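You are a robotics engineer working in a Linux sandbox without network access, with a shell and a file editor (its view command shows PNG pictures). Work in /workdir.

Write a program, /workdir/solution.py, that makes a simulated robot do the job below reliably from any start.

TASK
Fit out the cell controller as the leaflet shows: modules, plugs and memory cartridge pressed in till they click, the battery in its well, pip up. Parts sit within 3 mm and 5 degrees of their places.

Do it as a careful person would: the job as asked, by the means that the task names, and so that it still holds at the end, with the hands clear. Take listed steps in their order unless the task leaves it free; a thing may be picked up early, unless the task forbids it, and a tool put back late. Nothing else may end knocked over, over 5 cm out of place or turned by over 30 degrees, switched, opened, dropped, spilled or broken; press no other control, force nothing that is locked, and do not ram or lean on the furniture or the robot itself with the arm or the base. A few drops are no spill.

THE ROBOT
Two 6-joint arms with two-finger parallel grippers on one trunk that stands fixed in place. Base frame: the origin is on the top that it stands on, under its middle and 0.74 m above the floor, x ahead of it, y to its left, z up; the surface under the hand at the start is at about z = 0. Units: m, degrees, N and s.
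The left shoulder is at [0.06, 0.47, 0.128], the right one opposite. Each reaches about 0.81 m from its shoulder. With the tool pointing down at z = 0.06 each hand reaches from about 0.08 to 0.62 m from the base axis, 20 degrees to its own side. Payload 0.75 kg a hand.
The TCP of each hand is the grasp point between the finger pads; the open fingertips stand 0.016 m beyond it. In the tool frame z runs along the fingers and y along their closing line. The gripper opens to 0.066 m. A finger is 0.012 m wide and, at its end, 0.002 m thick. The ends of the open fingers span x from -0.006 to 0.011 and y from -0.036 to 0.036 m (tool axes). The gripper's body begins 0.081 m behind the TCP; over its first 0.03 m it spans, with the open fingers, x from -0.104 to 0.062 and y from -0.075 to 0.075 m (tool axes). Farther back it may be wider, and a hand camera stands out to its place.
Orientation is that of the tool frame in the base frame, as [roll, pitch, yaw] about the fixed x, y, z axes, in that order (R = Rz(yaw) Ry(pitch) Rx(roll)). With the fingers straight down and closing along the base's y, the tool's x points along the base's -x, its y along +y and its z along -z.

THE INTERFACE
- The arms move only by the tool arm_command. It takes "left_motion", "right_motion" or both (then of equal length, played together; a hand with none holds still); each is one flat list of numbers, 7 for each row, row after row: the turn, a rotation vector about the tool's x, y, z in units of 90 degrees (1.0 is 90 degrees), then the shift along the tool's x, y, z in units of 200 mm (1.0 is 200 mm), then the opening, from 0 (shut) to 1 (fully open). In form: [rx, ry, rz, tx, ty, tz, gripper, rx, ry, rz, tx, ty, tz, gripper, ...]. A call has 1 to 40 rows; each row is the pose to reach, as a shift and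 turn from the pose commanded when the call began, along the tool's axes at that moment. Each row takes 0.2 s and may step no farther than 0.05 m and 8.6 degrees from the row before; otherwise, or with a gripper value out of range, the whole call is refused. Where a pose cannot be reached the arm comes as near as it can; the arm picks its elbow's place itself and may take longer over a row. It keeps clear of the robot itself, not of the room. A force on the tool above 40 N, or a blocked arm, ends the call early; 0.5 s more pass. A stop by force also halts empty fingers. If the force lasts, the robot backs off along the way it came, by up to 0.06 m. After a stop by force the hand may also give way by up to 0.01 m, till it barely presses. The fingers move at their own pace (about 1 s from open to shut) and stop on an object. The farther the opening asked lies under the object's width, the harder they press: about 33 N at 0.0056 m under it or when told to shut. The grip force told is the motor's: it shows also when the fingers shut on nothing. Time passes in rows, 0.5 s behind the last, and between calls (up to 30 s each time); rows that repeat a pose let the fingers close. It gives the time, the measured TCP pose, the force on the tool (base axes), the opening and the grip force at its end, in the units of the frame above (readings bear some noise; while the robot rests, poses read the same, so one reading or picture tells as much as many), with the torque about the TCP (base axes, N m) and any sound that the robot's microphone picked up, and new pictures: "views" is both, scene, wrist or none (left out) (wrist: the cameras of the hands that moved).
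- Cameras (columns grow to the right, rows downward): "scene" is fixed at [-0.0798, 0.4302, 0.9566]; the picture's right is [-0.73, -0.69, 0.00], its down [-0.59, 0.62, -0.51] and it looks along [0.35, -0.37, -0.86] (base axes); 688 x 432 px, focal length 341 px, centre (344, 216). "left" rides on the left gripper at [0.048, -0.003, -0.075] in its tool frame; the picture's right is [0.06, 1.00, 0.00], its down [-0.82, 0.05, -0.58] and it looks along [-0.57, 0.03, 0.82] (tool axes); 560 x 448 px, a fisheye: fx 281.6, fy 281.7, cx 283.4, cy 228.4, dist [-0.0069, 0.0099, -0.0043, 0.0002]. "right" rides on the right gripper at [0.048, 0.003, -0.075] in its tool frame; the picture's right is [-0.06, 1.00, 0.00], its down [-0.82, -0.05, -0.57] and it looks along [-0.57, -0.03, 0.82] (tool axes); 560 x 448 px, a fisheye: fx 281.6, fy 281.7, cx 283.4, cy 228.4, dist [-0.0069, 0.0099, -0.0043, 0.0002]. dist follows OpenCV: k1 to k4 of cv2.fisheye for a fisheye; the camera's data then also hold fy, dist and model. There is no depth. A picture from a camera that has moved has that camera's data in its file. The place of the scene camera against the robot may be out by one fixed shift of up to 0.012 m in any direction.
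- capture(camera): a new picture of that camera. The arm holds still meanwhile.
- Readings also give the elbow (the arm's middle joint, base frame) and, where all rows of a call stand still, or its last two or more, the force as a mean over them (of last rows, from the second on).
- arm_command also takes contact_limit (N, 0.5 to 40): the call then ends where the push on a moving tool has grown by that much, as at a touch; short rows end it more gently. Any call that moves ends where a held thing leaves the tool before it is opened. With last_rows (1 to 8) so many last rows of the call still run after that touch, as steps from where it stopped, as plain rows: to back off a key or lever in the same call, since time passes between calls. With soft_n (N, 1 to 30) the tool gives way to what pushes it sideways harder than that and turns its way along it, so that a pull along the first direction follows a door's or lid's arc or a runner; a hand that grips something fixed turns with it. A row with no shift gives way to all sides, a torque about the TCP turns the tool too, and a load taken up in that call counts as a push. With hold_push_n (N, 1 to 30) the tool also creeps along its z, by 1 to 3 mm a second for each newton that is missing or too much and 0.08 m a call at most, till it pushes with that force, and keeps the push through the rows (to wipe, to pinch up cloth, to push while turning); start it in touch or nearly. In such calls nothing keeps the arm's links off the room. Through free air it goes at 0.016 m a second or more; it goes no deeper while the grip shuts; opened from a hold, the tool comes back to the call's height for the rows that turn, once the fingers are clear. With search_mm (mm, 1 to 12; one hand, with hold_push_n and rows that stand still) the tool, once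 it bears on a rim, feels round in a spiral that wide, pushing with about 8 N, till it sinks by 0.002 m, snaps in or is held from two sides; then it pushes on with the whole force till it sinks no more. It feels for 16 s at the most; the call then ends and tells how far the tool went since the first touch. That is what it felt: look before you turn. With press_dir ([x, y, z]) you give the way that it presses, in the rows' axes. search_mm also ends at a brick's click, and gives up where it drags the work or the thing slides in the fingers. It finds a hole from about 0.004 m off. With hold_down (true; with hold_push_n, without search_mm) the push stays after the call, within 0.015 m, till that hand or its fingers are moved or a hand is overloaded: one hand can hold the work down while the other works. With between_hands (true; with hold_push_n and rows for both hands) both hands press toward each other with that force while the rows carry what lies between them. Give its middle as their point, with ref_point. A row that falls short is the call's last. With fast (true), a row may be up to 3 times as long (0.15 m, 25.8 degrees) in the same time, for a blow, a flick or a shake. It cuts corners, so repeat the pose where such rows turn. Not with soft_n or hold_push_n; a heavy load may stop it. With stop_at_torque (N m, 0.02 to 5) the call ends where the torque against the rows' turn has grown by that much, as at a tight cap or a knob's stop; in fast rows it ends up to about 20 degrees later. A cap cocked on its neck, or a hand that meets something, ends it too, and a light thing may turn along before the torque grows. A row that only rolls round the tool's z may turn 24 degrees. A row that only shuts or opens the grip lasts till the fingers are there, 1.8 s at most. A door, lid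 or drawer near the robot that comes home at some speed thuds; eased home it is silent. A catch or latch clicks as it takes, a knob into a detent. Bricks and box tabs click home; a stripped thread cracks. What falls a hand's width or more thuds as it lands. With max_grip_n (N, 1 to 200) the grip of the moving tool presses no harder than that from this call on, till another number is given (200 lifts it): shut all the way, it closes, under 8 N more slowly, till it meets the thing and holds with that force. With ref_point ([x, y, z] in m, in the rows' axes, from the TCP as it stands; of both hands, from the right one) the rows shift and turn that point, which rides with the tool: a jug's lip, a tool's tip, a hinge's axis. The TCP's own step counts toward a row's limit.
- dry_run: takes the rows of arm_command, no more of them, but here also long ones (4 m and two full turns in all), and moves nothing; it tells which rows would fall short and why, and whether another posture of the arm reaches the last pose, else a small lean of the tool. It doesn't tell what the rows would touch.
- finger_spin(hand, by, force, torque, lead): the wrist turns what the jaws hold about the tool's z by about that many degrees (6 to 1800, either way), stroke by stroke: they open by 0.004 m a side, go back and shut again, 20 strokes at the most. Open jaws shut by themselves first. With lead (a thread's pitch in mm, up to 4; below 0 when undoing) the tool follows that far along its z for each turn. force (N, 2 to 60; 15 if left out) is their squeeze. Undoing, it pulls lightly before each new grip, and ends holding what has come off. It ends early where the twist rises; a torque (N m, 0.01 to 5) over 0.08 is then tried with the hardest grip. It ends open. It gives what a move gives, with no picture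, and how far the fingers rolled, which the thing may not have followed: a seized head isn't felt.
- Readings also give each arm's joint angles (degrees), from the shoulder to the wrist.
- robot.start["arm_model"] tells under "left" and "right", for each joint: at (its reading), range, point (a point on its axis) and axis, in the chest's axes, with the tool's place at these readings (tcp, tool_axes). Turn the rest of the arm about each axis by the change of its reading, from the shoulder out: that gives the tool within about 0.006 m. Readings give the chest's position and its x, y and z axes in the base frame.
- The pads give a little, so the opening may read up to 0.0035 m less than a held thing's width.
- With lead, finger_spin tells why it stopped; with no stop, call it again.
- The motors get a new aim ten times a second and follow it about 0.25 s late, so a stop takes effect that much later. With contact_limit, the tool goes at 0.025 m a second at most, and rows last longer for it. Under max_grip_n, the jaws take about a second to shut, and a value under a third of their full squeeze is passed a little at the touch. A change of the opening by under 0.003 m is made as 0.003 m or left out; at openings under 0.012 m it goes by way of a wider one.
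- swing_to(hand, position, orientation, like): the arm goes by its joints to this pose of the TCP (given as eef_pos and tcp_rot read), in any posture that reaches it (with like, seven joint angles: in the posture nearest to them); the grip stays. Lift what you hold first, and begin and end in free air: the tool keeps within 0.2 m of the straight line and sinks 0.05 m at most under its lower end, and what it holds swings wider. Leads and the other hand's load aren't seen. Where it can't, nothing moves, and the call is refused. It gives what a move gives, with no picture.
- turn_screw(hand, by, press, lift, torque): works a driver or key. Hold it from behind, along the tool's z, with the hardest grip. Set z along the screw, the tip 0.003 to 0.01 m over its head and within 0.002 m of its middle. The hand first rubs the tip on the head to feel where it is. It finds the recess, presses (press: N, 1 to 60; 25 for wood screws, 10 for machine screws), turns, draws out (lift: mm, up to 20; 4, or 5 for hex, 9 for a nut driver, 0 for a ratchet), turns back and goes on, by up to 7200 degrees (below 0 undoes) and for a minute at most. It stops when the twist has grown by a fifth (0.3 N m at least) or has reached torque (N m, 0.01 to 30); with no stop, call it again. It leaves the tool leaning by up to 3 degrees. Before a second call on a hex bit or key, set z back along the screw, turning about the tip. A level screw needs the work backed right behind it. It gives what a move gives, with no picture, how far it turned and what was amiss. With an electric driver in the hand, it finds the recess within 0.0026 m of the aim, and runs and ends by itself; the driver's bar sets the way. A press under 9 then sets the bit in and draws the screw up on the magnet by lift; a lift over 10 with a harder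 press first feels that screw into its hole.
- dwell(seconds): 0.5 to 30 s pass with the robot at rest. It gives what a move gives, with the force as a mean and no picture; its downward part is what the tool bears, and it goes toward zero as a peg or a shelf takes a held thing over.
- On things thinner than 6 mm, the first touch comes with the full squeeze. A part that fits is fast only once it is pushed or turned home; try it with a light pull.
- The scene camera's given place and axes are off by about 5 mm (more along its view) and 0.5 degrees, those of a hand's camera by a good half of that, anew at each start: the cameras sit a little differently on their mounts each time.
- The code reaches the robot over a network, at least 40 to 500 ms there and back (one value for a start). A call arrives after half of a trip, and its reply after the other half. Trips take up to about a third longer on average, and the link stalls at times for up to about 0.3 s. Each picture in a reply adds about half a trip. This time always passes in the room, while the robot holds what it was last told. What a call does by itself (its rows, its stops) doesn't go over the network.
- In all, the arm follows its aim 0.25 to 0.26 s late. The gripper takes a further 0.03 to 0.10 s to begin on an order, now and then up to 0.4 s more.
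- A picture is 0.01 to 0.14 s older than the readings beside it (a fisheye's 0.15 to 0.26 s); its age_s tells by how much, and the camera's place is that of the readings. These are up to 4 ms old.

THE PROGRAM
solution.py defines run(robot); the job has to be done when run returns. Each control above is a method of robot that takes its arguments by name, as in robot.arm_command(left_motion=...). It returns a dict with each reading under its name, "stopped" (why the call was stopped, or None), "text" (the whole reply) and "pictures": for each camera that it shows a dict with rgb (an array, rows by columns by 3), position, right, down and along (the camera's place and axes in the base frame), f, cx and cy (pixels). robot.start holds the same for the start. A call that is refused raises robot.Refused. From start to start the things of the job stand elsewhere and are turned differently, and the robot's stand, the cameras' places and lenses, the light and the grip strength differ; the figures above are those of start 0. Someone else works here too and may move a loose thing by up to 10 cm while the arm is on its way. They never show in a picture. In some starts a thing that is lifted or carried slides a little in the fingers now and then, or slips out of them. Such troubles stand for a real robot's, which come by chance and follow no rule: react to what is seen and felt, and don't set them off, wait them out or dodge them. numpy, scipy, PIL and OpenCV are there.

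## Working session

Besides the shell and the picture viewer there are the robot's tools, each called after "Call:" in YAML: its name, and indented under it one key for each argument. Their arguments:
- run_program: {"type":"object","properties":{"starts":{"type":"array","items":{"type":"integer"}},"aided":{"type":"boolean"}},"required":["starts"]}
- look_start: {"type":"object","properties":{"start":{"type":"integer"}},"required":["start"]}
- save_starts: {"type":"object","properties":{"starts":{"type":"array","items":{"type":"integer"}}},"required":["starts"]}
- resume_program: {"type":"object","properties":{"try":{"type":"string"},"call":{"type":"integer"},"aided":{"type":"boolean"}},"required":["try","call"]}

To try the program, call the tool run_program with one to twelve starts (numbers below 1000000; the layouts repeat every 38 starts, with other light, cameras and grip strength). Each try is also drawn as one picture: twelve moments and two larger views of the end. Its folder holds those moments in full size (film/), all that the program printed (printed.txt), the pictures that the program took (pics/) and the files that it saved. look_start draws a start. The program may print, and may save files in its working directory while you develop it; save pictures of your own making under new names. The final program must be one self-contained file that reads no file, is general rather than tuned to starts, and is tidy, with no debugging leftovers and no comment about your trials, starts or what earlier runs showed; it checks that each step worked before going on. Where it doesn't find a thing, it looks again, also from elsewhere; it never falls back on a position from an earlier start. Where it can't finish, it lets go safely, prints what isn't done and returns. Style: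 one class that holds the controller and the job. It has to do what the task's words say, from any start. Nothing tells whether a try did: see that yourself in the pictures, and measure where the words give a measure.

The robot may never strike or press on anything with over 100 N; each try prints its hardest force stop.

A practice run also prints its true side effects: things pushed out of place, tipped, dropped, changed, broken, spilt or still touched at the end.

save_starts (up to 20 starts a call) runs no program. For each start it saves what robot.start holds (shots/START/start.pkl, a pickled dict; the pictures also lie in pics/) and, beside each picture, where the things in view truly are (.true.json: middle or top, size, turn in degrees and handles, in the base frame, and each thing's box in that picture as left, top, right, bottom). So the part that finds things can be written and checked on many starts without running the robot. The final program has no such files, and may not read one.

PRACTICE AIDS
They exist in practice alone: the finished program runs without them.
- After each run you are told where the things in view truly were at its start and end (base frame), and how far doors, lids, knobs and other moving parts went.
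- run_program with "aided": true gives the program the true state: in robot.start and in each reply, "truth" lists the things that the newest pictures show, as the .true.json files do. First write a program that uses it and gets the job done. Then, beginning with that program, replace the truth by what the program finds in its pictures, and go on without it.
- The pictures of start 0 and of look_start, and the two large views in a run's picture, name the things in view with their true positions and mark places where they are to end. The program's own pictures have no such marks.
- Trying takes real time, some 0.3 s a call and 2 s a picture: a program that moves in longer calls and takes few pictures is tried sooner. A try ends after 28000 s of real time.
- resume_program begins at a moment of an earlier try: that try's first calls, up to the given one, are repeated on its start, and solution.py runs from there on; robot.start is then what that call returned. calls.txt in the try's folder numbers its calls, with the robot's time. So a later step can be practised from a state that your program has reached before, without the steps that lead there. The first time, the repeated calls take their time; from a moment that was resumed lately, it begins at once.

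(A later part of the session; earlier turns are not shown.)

View /workdir/runs/002_start1/pics/000_scene.png

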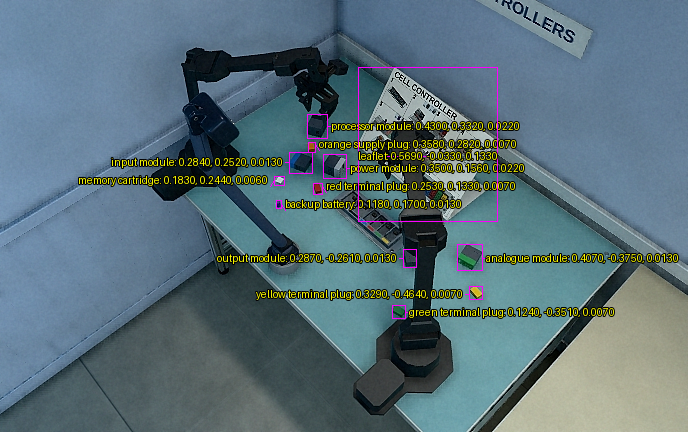

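```bash
cd /workdir; python3 -c "
import numpy,scipy,cv2,PIL;print(numpy.__version__,scipy.__version__,cv2.__version__,PIL.__version__)"; python3 -c "import matplotlib" ; python3 -c "import torch"; python3 -c "import sklearn"; python3 -c "import mujoco"; ls $(python3 -c "import numpy,os;print(os.path.dirname(os.path.dirname(numpy.__file__)))")
python3 - <<'E'
import json,pickle
for s in range(40):
    t=json.load(open(f'shots/{s}/pics/000_scene.true.json'))['things']
    d=pickle.load(open(f'shots/{s}/start.pkl','rb'))
    p=d['pictures']['scene']
    print(s,p['position'],p['f'],p['rgb'].shape,d['pictures']['left']['f'],d['pictures']['left']['rgb'].shape,d['arm_model']['left']['point'][1],d['arm_model']['right']['point'][1],d['chest position'],len(t))
    print('    ',' | '.join('%s %.2f %.2f y%d t%d'%(x['name'][:4]+x['name'].split()[-1][0],x['centre'][0],x['centre'][1],x['yaw'],x['tilt']) for x in t))
E
```

```text
2.3.5 1.16.1 4.12.0 12.3.0
OpenGL
PIL
__pycache__
absl
absl_py-2.2.2.dist-info
etils
etils-1.12.0.dist-info
fsspec
fsspec-2024.12.0.dist-info
glfw
glfw-2.10.0.dist-info
importlib_resources
importlib_resources-6.4.4.dist-info
mujoco
mujoco-3.10.0.dist-info
mujoco.libs
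numpy
numpy-2.3.5.dist-info
numpy.libs
pillow-12.3.0.dist-info
pillow.libs
pyopengl-3.1.10.dist-info
scipy
scipy-1.16.1.dist-info
scipy.libs
typing_extensions-4.15.0.dist-info
typing_extensions.py
zipp
zipp-3.21.0.dist-info
0 [-0.0798  0.4302  0.9566] 341.0 (432, 688, 3) 281.6 (448, 560, 3) [0.06, 0.47, 0.0] [0.06, -0.47, 0.0] [0.0001, -0.0, 0.1279] 14
     backb 0.47 0.35 y126 t0 | powem 0.18 0.01 y-87 t90 | procm 0.36 0.31 y-152 t90 | inpum 0.08 0.30 y-165 t90 | outpm 0.18 -0.24 y-92 t90 | analm 0.20 -0.33 y157 t90 | safem 0.43 -0.41 y-116 t90 | bluep 0.39 -0.29 y132 t90 | red p 0.31 -0.30 y101 t90 | greep 0.33 -0.36 y161 t90 | yellp 0.54 -0.24 y106 t90 | oranp 0.24 0.21 y87 t90 | memoc 0.30 0.22 y34 t90 | leafl 0.56 0.09 y-86 t0
1 [-0.5219 -0.7911  1.5301] 593.5 (432, 688, 3) 281.6 (448, 560, 3) [0.06, 0.47, 0.0] [0.06, -0.47, 0.0] [-0.0, 0.0, 0.128] 14
     backb 0.12 0.17 y-84 t0 | powem 0.35 0.16 y-74 t90 | procm 0.43 0.33 y-140 t90 | inpum 0.28 0.25 y108 t90 | outpm 0.29 -0.26 y150 t90 | analm 0.41 -0.38 y20 t90 | safem 0.40 -0.19 y74 t90 | bluep 0.39 -0.27 y173 t90 | red p 0.25 0.13 y151 t90 | greep 0.12 -0.35 y-166 t90 | yellp 0.33 -0.46 y-9 t90 | oranp 0.36 0.28 y57 t90 | memoc 0.18 0.24 y109 t90 | leafl 0.57 -0.03 y-92 t0
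2 [-0.3019  0.346   0.7791] 486.7 (432, 688, 3) 281.6 (448, 560, 3) [0.06, 0.47, 0.0] [0.06, -0.47, 0.0] [0.0, -0.0001, 0.128] 14
     backb 0.32 0.11 y52 t0 | powem 0.17 0.33 y76 t90 | procm 0.38 0.26 y107 t90 | inpum 0.17 0.17 y52 t90 | outpm 0.42 -0.14 y-88 t90 | analm 0.23 -0.47 y140 t90 | safem 0.38 -0.40 y133 t90 | bluep 0.31 -0.30 y-163 t90 | red p 0.41 -0.03 y63 t90 | greep 0.41 -0.23 y128 t90 | yellp 0.31 -0.25 y-99 t90 | oranp 0.40 0.08 y-7 t90 | memoc 0.38 0.18 y65 t90 | leafl 0.62 -0.06 y-78 t0
3 [-0.2891 -0.7193  1.183 ] 593.5 (432, 688, 3) 281.6 (448, 560, 3) [0.06, 0.47, 0.0] [0.06, -0.47, 0.0] [-0.0002, 0.0001, 0.1282] 14
     backb 0.38 0.39 y-153 t0 | powem 0.28 0.30 y109 t90 | procm 0.09 -0.09 y22 t90 | inpum 0.16 0.03 y102 t90 | outpm 0.14 -0.34 y12 t90 | analm 0.30 -0.40 y-29 t90 | safem 0.19 -0.09 y-107 t90 | bluep 0.39 -0.13 y126 t90 | red p 0.23 -0.30 y95 t90 | greep 0.56 -0.41 y51 t90 | yellp 0.44 -0.43 y-150 t90 | oranp 0.39 0.02 y123 t90 | memoc 0.30 0.21 y-65 t90 | leafl 0.55 0.01 y-86 t0
4 [-0.066   0.1399  0.9982] 506.8 (432, 688, 3) 281.6 (448, 560, 3) [0.06, 0.47, 0.0] [0.06, -0.47, 0.0] [-0.0, -0.0001, 0.128] 14
     backb 0.18 0.12 y48 t0 | powem 0.53 0.41 y-153 t90 | procm 0.10 0.33 y12 t90 | inpum 0.35 0.33 y-6 t90 | outpm 0.18 -0.03 y-95 t90 | analm 0.43 0.05 y103 t90 | safem 0.42 0.15 y-16 t90 | bluep 0.24 -0.21 y-16 t90 | red p 0.39 -0.05 y-95 t90 | greep 0.30 -0.16 y-82 t90 | yellp 0.21 -0.16 y-107 t90 | oranp 0.27 0.48 y48 t90 | memoc 0.19 0.31 y13 t90 | leafl 0.60 -0.04 y-88 t0
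5 [-0.3129 -0.505   0.8856] 558.1 (432, 688, 3) 281.6 (448, 560, 3) [0.06, 0.47, 0.0] [0.06, -0.47, 0.0] [-0.0, -0.0, 0.128] 14
     backb 0.09 0.29 y-122 t0 | powem 0.28 0.18 y-28 t90 | procm 0.41 0.41 y-83 t90 | inpum 0.23 0.36 y-105 t90 | outpm 0.03 -0.21 y-109 t90 | analm 0.29 -0.10 y-23 t90 | safem 0.23 0.08 y161 t90 | bluep 0.16 -0.23 y76 t90 | red p 0.20 -0.33 y-5 t90 | greep 0.25 -0.23 y122 t90 | yellp 0.28 0.02 y-106 t90 | oranp 0.23 0.00 y-102 t90 | memoc 0.15 0.22 y-64 t90 | leafl 0.46 0.08 y-88 t0
6 [-0.2672 -0.3985  0.8135] 469.0 (432, 688, 3) 281.6 (448, 560, 3) [0.06, 0.47, 0.0] [0.06, -0.47, 0.0] [-0.0001, -0.0002, 0.1281] 14
     backb 0.15 0.27 y20 t0 | powem 0.22 0.40 y-61 t90 | procm 0.07 0.29 y-12 t90 | inpum 0.31 0.43 y-75 t90 | outpm 0.12 -0.28 y67 t90 | analm 0.00 -0.13 y157 t90 | safem 0.27 0.03 y157 t90 | bluep 0.27 -0.14 y117 t90 | red p 0.21 -0.23 y-65 t90 | greep 0.31 -0.21 y19 t90 | yellp 0.16 -0.14 y-140 t90 | oranp 0.14 0.34 y-138 t90 | memoc 0.27 0.20 y-8 t90 | leafl 0.46 0.17 y-95 t0
7 [-0.3263  0.5733  0.8063] 593.5 (432, 688, 3) 281.6 (448, 560, 3) [0.06, 0.47, 0.0] [0.06, -0.47, 0.0] [-0.0, -0.0001, 0.1281] 14
     backb 0.44 0.30 y-90 t0 | powem 0.41 0.12 y-12 t90 | procm 0.18 0.29 y52 t90 | inpum 0.26 0.47 y174 t90 | outpm 0.37 -0.23 y102 t90 | analm 0.27 -0.18 y-96 t90 | safem 0.12 -0.30 y-100 t90 | bluep 0.40 -0.39 y-102 t90 | red p 0.42 -0.06 y-137 t90 | greep 0.09 -0.14 y28 t90 | yellp 0.16 0.03 y-127 t90 | oranp 0.29 0.27 y-148 t90 | memoc 0.10 0.14 y22 t90 | leafl 0.61 0.05 y-80 t0
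8 [-0.2942 -0.6499  0.6765] 593.5 (432, 688, 3) 281.6 (448, 560, 3) [0.06, 0.47, 0.0] [0.06, -0.47, 0.0] [0.0001, -0.0001, 0.1281] 14
     backb 0.14 0.18 y-172 t0 | powem 0.45 0.46 y26 t90 | procm 0.38 0.21 y-156 t90 | inpum 0.41 0.33 y154 t90 | outpm 0.11 -0.05 y-80 t90 | analm 0.21 -0.30 y-45 t90 | safem 0.33 -0.25 y163 t90 | bluep 0.33 0.06 y58 t90 | red p 0.38 -0.13 y-82 t90 | greep 0.38 -0.34 y-18 t90 | yellp 0.30 -0.41 y12 t90 | oranp 0.08 0.22 y-152 t90 | memoc 0.17 0.27 y102 t90 | leafl 0.56 0.04 y-97 t0
9 [ 0.1054 -0.9574  0.3361] 593.5 (432, 688, 3) 281.6 (448, 560, 3) [0.06, 0.47, 0.0] [0.06, -0.47, 0.0] [-0.0, -0.0, 0.1281] 14
     backb 0.47 0.14 y-82 t0 | powem 0.38 0.47 y62 t90 | procm 0.15 0.31 y-168 t90 | inpum 0.28 0.25 y15 t90 | outpm 0.23 -0.27 y170 t90 | analm 0.43 -0.42 y72 t90 | safem 0.17 -0.18 y96 t90 | bluep 0.21 -0.35 y-22 t90 | red p 0.43 -0.31 y93 t90 | greep 0.43 -0.20 y178 t90 | yellp 0.15 -0.05 y95 t90 | oranp 0.45 0.03 y-175 t90 | memoc 0.40 -0.00 y72 t90 | leafl 0.61 0.04 y-85 t0
10 [-0.1738  0.4861  0.9287] 474.5 (432, 688, 3) 281.6 (448, 560, 3) [0.06, 0.47, 0.0] [0.06, -0.47, 0.0] [-0.0, -0.0001, 0.128] 14
     backb 0.46 0.37 y-71 t0 | powem 0.24 0.51 y-160 t90 | procm 0.19 0.18 y169 t90 | inpum 0.16 0.31 y-139 t90 | outpm 0.33 -0.15 y-154 t90 | analm 0.21 -0.40 y-20 t90 | safem 0.16 0.01 y132 t90 | bluep 0.24 -0.13 y111 t90 | red p 0.42 0.18 y30 t90 | greep 0.48 -0.24 y26 t90 | yellp 0.26 -0.27 y-67 t90 | oranp 0.20 0.10 y-12 t90 | memoc 0.36 0.24 y-66 t90 | leafl 0.61 0.07 y-85 t0
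11 [-0.3402 -0.4955  0.6746] 589.8 (432, 688, 3) 281.6 (448, 560, 3) [0.06, 0.47, 0.0] [0.06, -0.47, 0.0] [0.0001, -0.0002, 0.1279] 14
     backb 0.33 0.13 y-150 t0 | powem 0.30 0.21 y-79 t90 | procm 0.41 -0.00 y-12 t90 | inpum 0.13 0.05 y-92 t90 | outpm 0.41 -0.26 y9 t90 | analm 0.08 -0.24 y-15 t90 | safem 0.18 -0.08 y-34 t90 | bluep 0.24 -0.32 y-123 t90 | red p 0.29 -0.37 y177 t90 | greep 0.20 -0.17 y36 t90 | yellp 0.34 -0.30 y36 t90 | oranp 0.45 0.26 y-134 t90 | memoc 0.43 -0.11 y19 t90 | leafl 0.61 -0.13 y-103 t0
12 [-0.1098 -0.6694  1.1891] 534.6 (432, 688, 3) 281.6 (448, 560, 3) [0.06, 0.47, 0.0] [0.06, -0.47, 0.0] [0.0001, -0.0001, 0.1279] 14
     backb 0.41 0.36 y-41 t0 | powem 0.38 0.08 y144 t90 | procm 0.17 0.28 y-17 t90 | inpum 0.38 0.23 y102 t90 | outpm 0.22 -0.25 y-85 t90 | analm 0.51 -0.25 y69 t90 | safem 0.14 -0.08 y-99 t90 | bluep 0.12 0.01 y-27 t90 | red p 0.02 -0.34 y30 t90 | greep 0.36 -0.01 y-103 t90 | yellp 0.11 -0.23 y-6 t90 | oranp 0.26 0.22 y-29 t90 | memoc 0.13 0.10 y-58 t90 | leafl 0.55 0.05 y-88 t0
13 [-0.0615 -0.507   0.8446] 407.7 (432, 688, 3) 281.6 (448, 560, 3) [0.06, 0.47, 0.0] [0.06, -0.47, 0.0] [-0.0001, -0.0001, 0.1278] 14
     backb 0.46 0.34 y-31 t0 | powem 0.07 0.28 y-58 t90 | procm 0.16 0.09 y-78 t90 | inpum 0.39 0.41 y-81 t90 | outpm 0.26 -0.26 y-102 t90 | analm 0.40 -0.33 y141 t90 | safem 0.28 -0.17 y-113 t90 | bluep 0.12 -0.06 y-129 t90 | red p 0.22 -0.33 y-118 t90 | greep 0.24 -0.38 y-1 t90 | yellp 0.38 0.01 y17 t90 | oranp 0.41 0.08 y134 t90 | memoc 0.41 0.32 y92 t90 | leafl 0.60 -0.09 y-95 t0
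14 [-0.2978 -0.6136  1.1812] 593.5 (432, 688, 3) 281.6 (448, 560, 3) [0.06, 0.47, 0.0] [0.06, -0.47, 0.0] [0.0001, -0.0, 0.128] 14
     backb 0.08 0.28 y-123 t0 | powem 0.32 0.26 y99 t90 | procm 0.31 0.35 y48 t90 | inpum 0.52 0.28 y106 t90 | outpm 0.45 -0.28 y151 t90 | analm 0.39 -0.01 y33 t90 | safem 0.30 -0.37 y164 t90 | bluep 0.43 -0.35 y-67 t90 | red p 0.39 0.09 y105 t90 | greep 0.29 -0.17 y-114 t90 | yellp 0.14 -0.15 y166 t90 | oranp 0.41 0.41 y-154 t90 | memoc 0.22 0.31 y82 t90 | leafl 0.57 0.01 y-82 t0
15 [0.0353 0.4577 0.9539] 431.9 (432, 688, 3) 281.6 (448, 560, 3) [0.06, 0.47, 0.0] [0.06, -0.47, 0.0] [-0.0, 0.0001, 0.128] 14
     backb 0.22 0.32 y-116 t0 | powem 0.39 0.37 y161 t90 | procm 0.18 0.08 y-12 t90 | inpum 0.44 0.18 y-16 t90 | outpm 0.31 -0.50 y-134 t90 | analm 0.36 -0.39 y-104 t90 | safem 0.40 -0.20 y32 t90 | bluep 0.17 -0.38 y-66 t90 | red p 0.16 -0.21 y-4 t90 | greep 0.27 -0.39 y-112 t90 | yellp 0.45 -0.34 y-134 t90 | oranp 0.33 0.12 y177 t90 | memoc 0.42 0.09 y172 t90 | leafl 0.62 -0.11 y-101 t0
16 [-0.4099 -0.8133  0.9049] 593.5 (432, 688, 3) 281.6 (448, 560, 3) [0.06, 0.47, 0.0] [0.06, -0.47, 0.0] [-0.0003, -0.0001, 0.1281] 14
     backb 0.09 0.06 y157 t0 | powem 0.16 0.21 y164 t90 | procm 0.29 0.26 y-147 t90 | inpum 0.41 0.20 y-141 t90 | outpm 0.11 -0.18 y171 t90 | analm 0.33 -0.11 y-98 t90 | safem 0.36 -0.24 y89 t90 | bluep 0.29 -0.21 y-104 t90 | red p 0.17 -0.39 y-116 t90 | greep 0.25 -0.32 y166 t90 | yellp 0.15 -0.10 y-180 t90 | oranp 0.39 0.02 y-102 t90 | memoc 0.10 0.28 y105 t90 | leafl 0.55 -0.02 y-91 t0
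17 [-0.5483 -1.0751  1.337 ] 593.5 (432, 688, 3) 281.6 (448, 560, 3) [0.06, 0.47, 0.0] [0.06, -0.47, 0.0] [-0.0001, -0.0001, 0.128] 13
     backb 0.16 0.34 y-32 t0 | powem 0.34 0.23 y178 t90 | procm 0.42 0.32 y179 t90 | inpum 0.35 0.47 y-88 t90 | outpm 0.34 -0.35 y163 t90 | analm 0.24 -0.30 y-36 t90 | safem 0.11 -0.23 y-67 t90 | bluep 0.34 -0.46 y-140 t90 | red p 0.38 0.04 y51 t90 | greep 0.34 -0.03 y31 t90 | yellp 0.13 -0.14 y61 t90 | oranp 0.33 0.33 y-53 t90 | memoc 0.27 0.28 y35 t90
18 [-0.0772  0.0245  0.9597] 494.8 (432, 688, 3) 281.6 (448, 560, 3) [0.06, 0.47, 0.0] [0.06, -0.47, 0.0] [0.0001, -0.0001, 0.128] 14
     backb 0.18 -0.07 y-7 t0 | powem 0.38 0.25 y28 t90 | procm 0.39 0.11 y-135 t90 | inpum 0.27 0.28 y-158 t90 | outpm 0.06 -0.28 y73 t90 | analm 0.14 -0.16 y-172 t90 | safem 0.38 -0.16 y-172 t90 | bluep 0.42 -0.24 y96 t90 | red p 0.38 -0.29 y-115 t90 | greep 0.30 -0.31 y-114 t90 | yellp 0.20 0.12 y-8 t90 | oranp 0.31 0.35 y-25 t90 | memoc 0.15 0.35 y-153 t90 | leafl 0.62 0.04 y-101 t0
19 [-0.2494 -0.6658  0.4696] 593.5 (432, 688, 3) 281.6 (448, 560, 3) [0.06, 0.47, 0.0] [0.06, -0.47, 0.0] [0.0001, 0.0001, 0.1279] 14
     backb 0.32 0.34 y-5 t0 | powem 0.40 0.05 y117 t90 | procm 0.12 0.22 y160 t90 | inpum 0.46 0.38 y11 t90 | outpm 0.10 -0.07 y-87 t90 | analm 0.50 -0.33 y153 t90 | safem 0.37 -0.12 y92 t90 | bluep 0.28 -0.25 y113 t90 | red p 0.18 0.04 y122 t90 | greep 0.44 -0.09 y145 t90 | yellp 0.18 -0.13 y-33 t90 | oranp 0.40 0.21 y48 t90 | memoc 0.20 0.23 y-32 t90 | leafl 0.60 0.10 y-93 t0
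20 [-0.1849  0.0215  1.3471] 593.5 (432, 688, 3) 281.6 (448, 560, 3) [0.06, 0.47, 0.0] [0.06, -0.47, 0.0] [-0.0, -0.0, 0.128] 14
     backb 0.20 0.07 y-21 t0 | powem 0.38 0.19 y164 t90 | procm 0.43 -0.03 y159 t90 | inpum 0.21 0.14 y30 t90 | outpm 0.56 -0.32 y137 t90 | analm 0.38 -0.36 y173 t90 | safem 0.40 -0.16 y12 t90 | bluep 0.16 -0.32 y6 t90 | red p 0.21 -0.27 y127 t90 | greep 0.17 -0.03 y-143 t90 | yellp 0.46 -0.45 y79 t90 | oranp 0.22 0.28 y-63 t90 | memoc 0.29 0.23 y-10 t90 | leafl 0.60 -0.01 y-96 t0
21 [-0.1048  0.4414  0.9738] 428.7 (432, 688, 3) 281.6 (448, 560, 3) [0.06, 0.47, 0.0] [0.06, -0.47, 0.0] [0.0001, -0.0001, 0.1278] 14
     backb 0.08 0.04 y137 t0 | powem 0.14 0.21 y-81 t90 | procm 0.07 0.33 y-85 t90 | inpum 0.28 0.25 y-29 t90 | outpm 0.29 -0.25 y-19 t90 | analm 0.44 -0.42 y-113 t90 | safem 0.37 0.01 y63 t90 | bluep 0.35 -0.11 y44 t90 | red p 0.15 0.01 y13 t90 | greep 0.18 -0.24 y-12 t90 | yellp 0.15 -0.30 y62 t90 | oranp 0.39 0.09 y138 t90 | memoc 0.16 0.35 y98 t90 | leafl 0.57 0.02 y-80 t0
22 [-0.3457  0.4315  0.6787] 548.2 (432, 688, 3) 281.6 (448, 560, 3) [0.06, 0.47, 0.0] [0.06, -0.47, 0.0] [0.0, -0.0001, 0.1278] 14
     backb 0.22 0.25 y-176 t0 | powem 0.42 0.24 y16 t90 | procm 0.04 0.18 y170 t90 | inpum 0.25 0.31 y25 t90 | outpm 0.28 -0.43 y111 t90 | analm 0.33 -0.09 y-166 t90 | safem 0.27 -0.30 y44 t90 | bluep 0.16 -0.23 y101 t90 | red p 0.32 0.02 y77 t90 | greep 0.23 -0.24 y106 t90 | yellp 0.27 -0.19 y63 t90 | oranp 0.10 0.26 y-78 t90 | memoc 0.08 -0.06 y-100 t90 | leafl 0.51 -0.09 y-86 t0
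23 [0.0986 0.101  1.045 ] 459.3 (432, 688, 3) 281.6 (448, 560, 3) [0.06, 0.47, 0.0] [0.06, -0.47, 0.0] [-0.0001, -0.0, 0.1279] 14
     backb 0.27 0.31 y78 t0 | powem 0.45 0.14 y48 t90 | procm 0.44 0.30 y-9 t90 | inpum 0.34 0.25 y-102 t90 | outpm 0.41 -0.12 y82 t90 | analm 0.47 -0.29 y-11 t90 | safem 0.41 0.02 y106 t90 | bluep 0.36 -0.05 y-31 t90 | red p 0.18 -0.35 y-162 t90 | greep 0.19 -0.18 y-78 t90 | yellp 0.40 -0.20 y140 t90 | oranp 0.20 0.14 y166 t90 | memoc 0.12 0.15 y36 t90 | leafl 0.61 0.12 y-89 t0
24 [-0.4799 -0.5494  0.7128] 593.5 (432, 688, 3) 281.6 (448, 560, 3) [0.06, 0.47, 0.0] [0.06, -0.47, 0.0] [-0.0002, 0.0, 0.128] 14
     backb 0.35 0.37 y-69 t0 | powem 0.21 0.55 y47 t90 | procm 0.35 0.48 y174 t90 | inpum 0.14 0.34 y12 t90 | outpm 0.30 -0.02 y100 t90 | analm 0.02 -0.11 y47 t90 | safem 0.33 -0.13 y49 t90 | bluep 0.07 -0.27 y-8 t90 | red p 0.33 0.06 y63 t90 | greep 0.14 -0.14 y42 t90 | yellp 0.13 -0.28 y37 t90 | oranp 0.29 0.26 y65 t90 | memoc 0.05 0.16 y50 t90 | leafl 0.48 0.18 y-92 t0
25 [-0.1981 -0.8138  1.1673] 593.5 (432, 688, 3) 281.6 (448, 560, 3) [0.06, 0.47, 0.0] [0.06, -0.47, 0.0] [-0.0, -0.0001, 0.1279] 13
     backb 0.39 0.10 y-77 t0 | powem 0.24 0.19 y-13 t90 | procm 0.33 0.12 y-167 t90 | inpum 0.41 0.20 y34 t90 | outpm 0.20 -0.36 y-129 t90 | analm 0.33 -0.37 y-4 t90 | safem 0.19 -0.27 y-48 t90 | red p 0.33 -0.31 y176 t90 | greep 0.44 -0.18 y-14 t90 | yellp 0.44 -0.47 y-4 t90 | oranp 0.39 -0.04 y-65 t90 | memoc 0.50 0.30 y92 t90 | leafl 0.59 -0.02 y-92 t0
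26 [-0.3299 -1.046   1.4474] 593.5 (432, 688, 3) 281.6 (448, 560, 3) [0.06, 0.47, 0.0] [0.06, -0.47, 0.0] [0.0001, -0.0001, 0.128] 14
     backb 0.40 0.42 y100 t0 | powem 0.33 0.48 y-123 t90 | procm 0.44 0.27 y16 t90 | inpum 0.20 0.36 y10 t90 | outpm 0.44 -0.40 y86 t90 | analm 0.28 -0.25 y-12 t90 | safem 0.13 -0.32 y-72 t90 | bluep 0.23 -0.34 y148 t90 | red p 0.43 -0.32 y97 t90 | greep 0.33 -0.40 y109 t90 | yellp 0.38 -0.15 y21 t90 | oranp 0.34 0.25 y-18 t90 | memoc 0.39 -0.07 y180 t90 | leafl 0.62 -0.00 y-83 t0
27 [-0.2757 -0.7441  1.1733] 593.5 (432, 688, 3) 281.6 (448, 560, 3) [0.06, 0.47, 0.0] [0.06, -0.47, 0.0] [-0.0, 0.0001, 0.1278] 14
     backb 0.25 0.17 y47 t0 | powem 0.40 -0.20 y-177 t90 | procm 0.12 0.21 y-40 t90 | inpum 0.46 0.06 y14 t90 | outpm 0.26 -0.35 y129 t90 | analm 0.51 -0.42 y-155 t90 | safem 0.46 -0.07 y111 t90 | bluep 0.33 -0.51 y-37 t90 | red p 0.33 -0.45 y-45 t90 | greep 0.16 -0.26 y57 t90 | yellp 0.51 -0.32 y64 t90 | oranp 0.41 -0.13 y168 t90 | memoc 0.47 0.24 y60 t90 | leafl 0.62 -0.03 y-92 t0
28 [-0.258  -0.4817  0.7326] 522.7 (432, 688, 3) 281.6 (448, 560, 3) [0.06, 0.47, 0.0] [0.06, -0.47, 0.0] [-0.0, 0.0, 0.1281] 14
     backb 0.35 0.10 y83 t0 | powem 0.13 0.06 y117 t90 | procm 0.38 0.29 y-110 t90 | inpum 0.25 0.34 y172 t90 | outpm 0.36 -0.03 y-100 t90 | analm 0.14 -0.33 y125 t90 | safem 0.19 -0.24 y5 t90 | bluep 0.03 -0.11 y-156 t90 | red p 0.38 -0.15 y53 t90 | greep 0.33 -0.31 y174 t90 | yellp 0.40 -0.32 y46 t90 | oranp 0.31 0.17 y-59 t90 | memoc 0.12 0.16 y133 t90 | leafl 0.56 -0.03 y-96 t0
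29 [-0.5618 -0.6961  1.4849] 593.5 (432, 688, 3) 281.6 (448, 560, 3) [0.06, 0.47, 0.0] [0.06, -0.47, 0.0] [-0.0001, -0.0001, 0.1281] 14
     backb 0.39 0.07 y-91 t0 | powem 0.35 0.33 y45 t90 | procm 0.34 0.23 y108 t90 | inpum 0.47 0.47 y41 t90 | outpm 0.40 -0.19 y164 t90 | analm 0.25 -0.42 y67 t90 | safem 0.43 -0.05 y86 t90 | bluep 0.32 -0.26 y-158 t90 | red p 0.17 -0.03 y-55 t90 | greep 0.37 -0.41 y-26 t90 | yellp 0.31 -0.34 y-114 t90 | oranp 0.31 0.44 y-71 t90 | memoc 0.18 0.20 y121 t90 | leafl 0.60 0.07 y-96 t0
30 [-0.0177  0.083   1.1313] 422.7 (432, 688, 3) 281.6 (448, 560, 3) [0.06, 0.47, 0.0] [0.06, -0.47, 0.0] [-0.0001, -0.0001, 0.128] 14
     backb 0.40 -0.01 y144 t0 | powem 0.08 0.24 y79 t90 | procm 0.21 0.44 y34 t90 | inpum 0.12 0.01 y-93 t90 | outpm 0.44 0.07 y-21 t90 | analm 0.21 -0.18 y-107 t90 | safem 0.40 -0.08 y113 t90 | bluep 0.32 -0.15 y171 t90 | red p 0.18 -0.35 y-55 t90 | greep 0.44 -0.39 y-75 t90 | yellp 0.41 -0.19 y101 t90 | oranp 0.47 0.17 y107 t90 | memoc 0.19 0.12 y153 t90 | leafl 0.62 0.03 y-96 t0
31 [0.0049 0.5575 0.9041] 512.6 (432, 688, 3) 281.6 (448, 560, 3) [0.06, 0.47, 0.0] [0.06, -0.47, 0.0] [0.0001, 0.0001, 0.1279] 14
     backb 0.23 0.22 y-127 t0 | powem 0.43 -0.02 y-8 t90 | procm 0.07 0.10 y-71 t90 | inpum 0.30 0.39 y92 t90 | outpm 0.27 -0.27 y171 t90 | analm 0.45 -0.37 y-132 t90 | safem 0.35 -0.17 y7 t90 | bluep 0.17 0.00 y67 t90 | red p 0.46 -0.10 y89 t90 | greep 0.26 -0.20 y72 t90 | yellp 0.38 -0.28 y-164 t90 | oranp 0.25 0.27 y-3 t90 | memoc 0.41 0.18 y176 t90 | leafl 0.60 0.10 y-88 t0
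32 [-0.4475 -0.7199  1.1202] 593.5 (432, 688, 3) 281.6 (448, 560, 3) [0.06, 0.47, 0.0] [0.06, -0.47, 0.0] [0.0, 0.0001, 0.1282] 14
     backb 0.10 0.14 y20 t0 | powem 0.30 0.18 y51 t90 | procm 0.41 0.23 y-7 t90 | inpum 0.10 0.27 y150 t90 | outpm 0.03 -0.11 y-14 t90 | analm 0.21 -0.40 y-89 t90 | safem 0.45 -0.40 y-54 t90 | bluep 0.37 -0.10 y-108 t90 | red p 0.08 -0.00 y9 t90 | greep 0.13 -0.20 y104 t90 | yellp 0.32 -0.04 y72 t90 | oranp 0.31 0.34 y179 t90 | memoc 0.33 0.05 y-53 t90 | leafl 0.56 -0.10 y-101 t0
33 [-0.6754  0.4701  1.0516] 593.5 (432, 688, 3) 281.6 (448, 560, 3) [0.06, 0.47, 0.0] [0.06, -0.47, 0.0] [0.0, -0.0, 0.1281] 14
     backb 0.16 0.24 y-7 t0 | powem 0.33 0.42 y52 t90 | procm 0.23 0.18 y-70 t90 | inpum 0.05 0.28 y34 t90 | outpm 0.25 -0.34 y-138 t90 | analm 0.10 -0.10 y158 t90 | safem 0.46 -0.17 y-18 t90 | bluep 0.34 -0.10 y121 t90 | red p 0.37 -0.26 y-139 t90 | greep 0.10 -0.22 y-98 t90 | yellp 0.22 -0.48 y127 t90 | oranp 0.10 -0.01 y98 t90 | memoc 0.34 0.35 y-116 t90 | leafl 0.55 0.04 y-74 t0
34 [-0.0548 -0.5728  0.8073] 503.4 (432, 688, 3) 281.6 (448, 560, 3) [0.06, 0.47, 0.0] [0.06, -0.47, 0.0] [-0.0, -0.0001, 0.128] 14
     backb 0.46 0.34 y-105 t0 | powem 0.21 0.38 y-161 t90 | procm 0.42 -0.07 y-103 t90 | inpum 0.15 0.07 y107 t90 | outpm 0.14 -0.06 y-162 t90 | analm 0.46 -0.25 y33 t90 | safem 0.26 -0.37 y-83 t90 | bluep 0.22 -0.08 y-140 t90 | red p 0.20 -0.23 y150 t90 | greep 0.33 -0.18 y52 t90 | yellp 0.45 0.04 y-64 t90 | oranp 0.39 0.27 y180 t90 | memoc 0.46 0.13 y54 t90 | leafl 0.61 0.09 y-92 t0
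35 [-0.0834  0.4774  0.8892] 422.1 (432, 688, 3) 281.6 (448, 560, 3) [0.06, 0.47, 0.0] [0.06, -0.47, 0.0] [-0.0001, -0.0002, 0.1282] 14
     backb 0.14 0.15 y49 t0 | powem 0.25 0.11 y-77 t90 | procm -0.01 0.12 y-26 t90 | inpum 0.07 0.28 y-26 t90 | outpm 0.25 -0.07 y145 t90 | analm 0.19 -0.25 y21 t90 | safem -0.01 -0.17 y88 t90 | bluep 0.23 -0.17 y170 t90 | red p 0.37 -0.28 y-64 t90 | greep 0.20 -0.37 y36 t90 | yellp 0.04 -0.26 y177 t90 | oranp 0.17 0.30 y112 t90 | memoc 0.09 0.21 y5 t90 | leafl 0.41 -0.01 y-92 t0
36 [-0.336  -1.47    0.9851] 593.5 (432, 688, 3) 281.6 (448, 560, 3) [0.06, 0.47, 0.0] [0.06, -0.47, 0.0] [-0.0002, 0.0001, 0.128] 14
     backb 0.21 0.31 y39 t0 | powem 0.36 0.12 y-133 t90 | procm 0.24 0.17 y-109 t90 | inpum 0.19 0.04 y-48 t90 | outpm 0.21 -0.52 y-131 t90 | analm 0.25 -0.38 y-92 t90 | safem 0.14 -0.13 y-162 t90 | bluep 0.51 -0.38 y29 t90 | red p 0.38 -0.22 y-114 t90 | greep 0.16 -0.22 y179 t90 | yellp 0.37 -0.01 y25 t90 | oranp 0.20 -0.06 y52 t90 | memoc 0.40 -0.10 y-167 t90 | leafl 0.60 0.06 y-83 t0
37 [0.0013 0.0061 1.0624] 593.5 (432, 688, 3) 281.6 (448, 560, 3) [0.06, 0.47, 0.0] [0.06, -0.47, 0.0] [0.0002, 0.0, 0.128] 14
     backb 0.24 0.32 y161 t0 | powem 0.46 0.48 y-167 t90 | procm 0.15 0.10 y119 t90 | inpum 0.41 0.05 y-43 t90 | outpm 0.15 -0.03 y-155 t90 | analm 0.22 -0.34 y22 t90 | safem 0.41 -0.13 y-80 t90 | bluep 0.42 -0.29 y-154 t90 | red p 0.43 -0.06 y117 t90 | greep 0.44 -0.20 y-165 t90 | yellp 0.58 -0.27 y-149 t90 | oranp 0.30 0.25 y42 t90 | memoc 0.37 0.12 y-145 t90 | leafl 0.60 0.13 y-89 t0
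38 [-0.0718  0.0396  1.0894] 451.3 (432, 688, 3) 281.6 (448, 560, 3) [0.06, 0.47, 0.0] [0.06, -0.47, 0.0] [0.0001, -0.0, 0.1279] 13
     powem 0.18 0.01 y-87 t90 | procm 0.36 0.31 y-152 t90 | inpum 0.08 0.30 y-165 t90 | outpm 0.18 -0.24 y-92 t90 | analm 0.20 -0.33 y157 t90 | safem 0.43 -0.41 y-116 t90 | bluep 0.39 -0.29 y132 t90 | red p 0.31 -0.30 y101 t90 | greep 0.33 -0.36 y161 t90 | yellp 0.54 -0.24 y106 t90 | oranp 0.24 0.21 y87 t90 | memoc 0.30 0.22 y34 t90 | leafl 0.56 0.09 y-86 t0
39 [-0.3849 -0.6386  0.6556] 593.5 (432, 688, 3) 281.6 (448, 560, 3) [0.06, 0.47, 0.0] [0.06, -0.47, 0.0] [-0.0001, 0.0002, 0.128] 14
     backb 0.12 0.17 y-84 t0 | powem 0.35 0.16 y-74 t90 | procm 0.43 0.33 y-140 t90 | inpum 0.28 0.25 y108 t90 | outpm 0.29 -0.26 y150 t90 | analm 0.41 -0.38 y20 t90 | safem 0.40 -0.19 y74 t90 | bluep 0.39 -0.27 y173 t90 | red p 0.25 0.13 y151 t90 | greep 0.12 -0.35 y-166 t90 | yellp 0.33 -0.46 y-9 t90 | oranp 0.36 0.28 y57 t90 | memoc 0.18 0.24 y109 t90 | leafl 0.57 -0.03 y-92 t0Traceback (most recent call last):
  File "<string>", line 1, in <module>
    import matplotlib
ModuleNotFoundError: No module named 'matplotlib'
Traceback (most recent call last):
  File "<string>", line 1, in <module>
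    import torch
ModuleNotFoundError: No module named 'torch'
Traceback (most recent call last):
  File "<string>", line 1, in <module>
    import sklearn
ModuleNotFoundError: No module named 'sklearn'
```

```bash
cd /workdir; mkdir -p tmp; python3 - <<'E'
from PIL import Image
for k in range(2):
    W=Image.new('RGB',(688*3,432*3))
    for i in range(9):
        W.paste(Image.open(f'shots/{k*9+i}/pics/000_scene.png'),(688*(i%3),432*(i//3)))
    W.save(f'tmp/scene{k}.png')
W=Image.new('RGB',(560*4,448*3))
for i in range(6):
    W.paste(Image.open(f'shots/{i}/pics/000_left.png').rotate(180),(560*(2*(i%2)),448*(i//2)))
    W.paste(Image.open(f'shots/{i}/pics/000_right.png').rotate(180),(560*(2*(i%2)+1),448*(i//2)))
W.save('tmp/wr.png')
E
```

```text
(no output)
```

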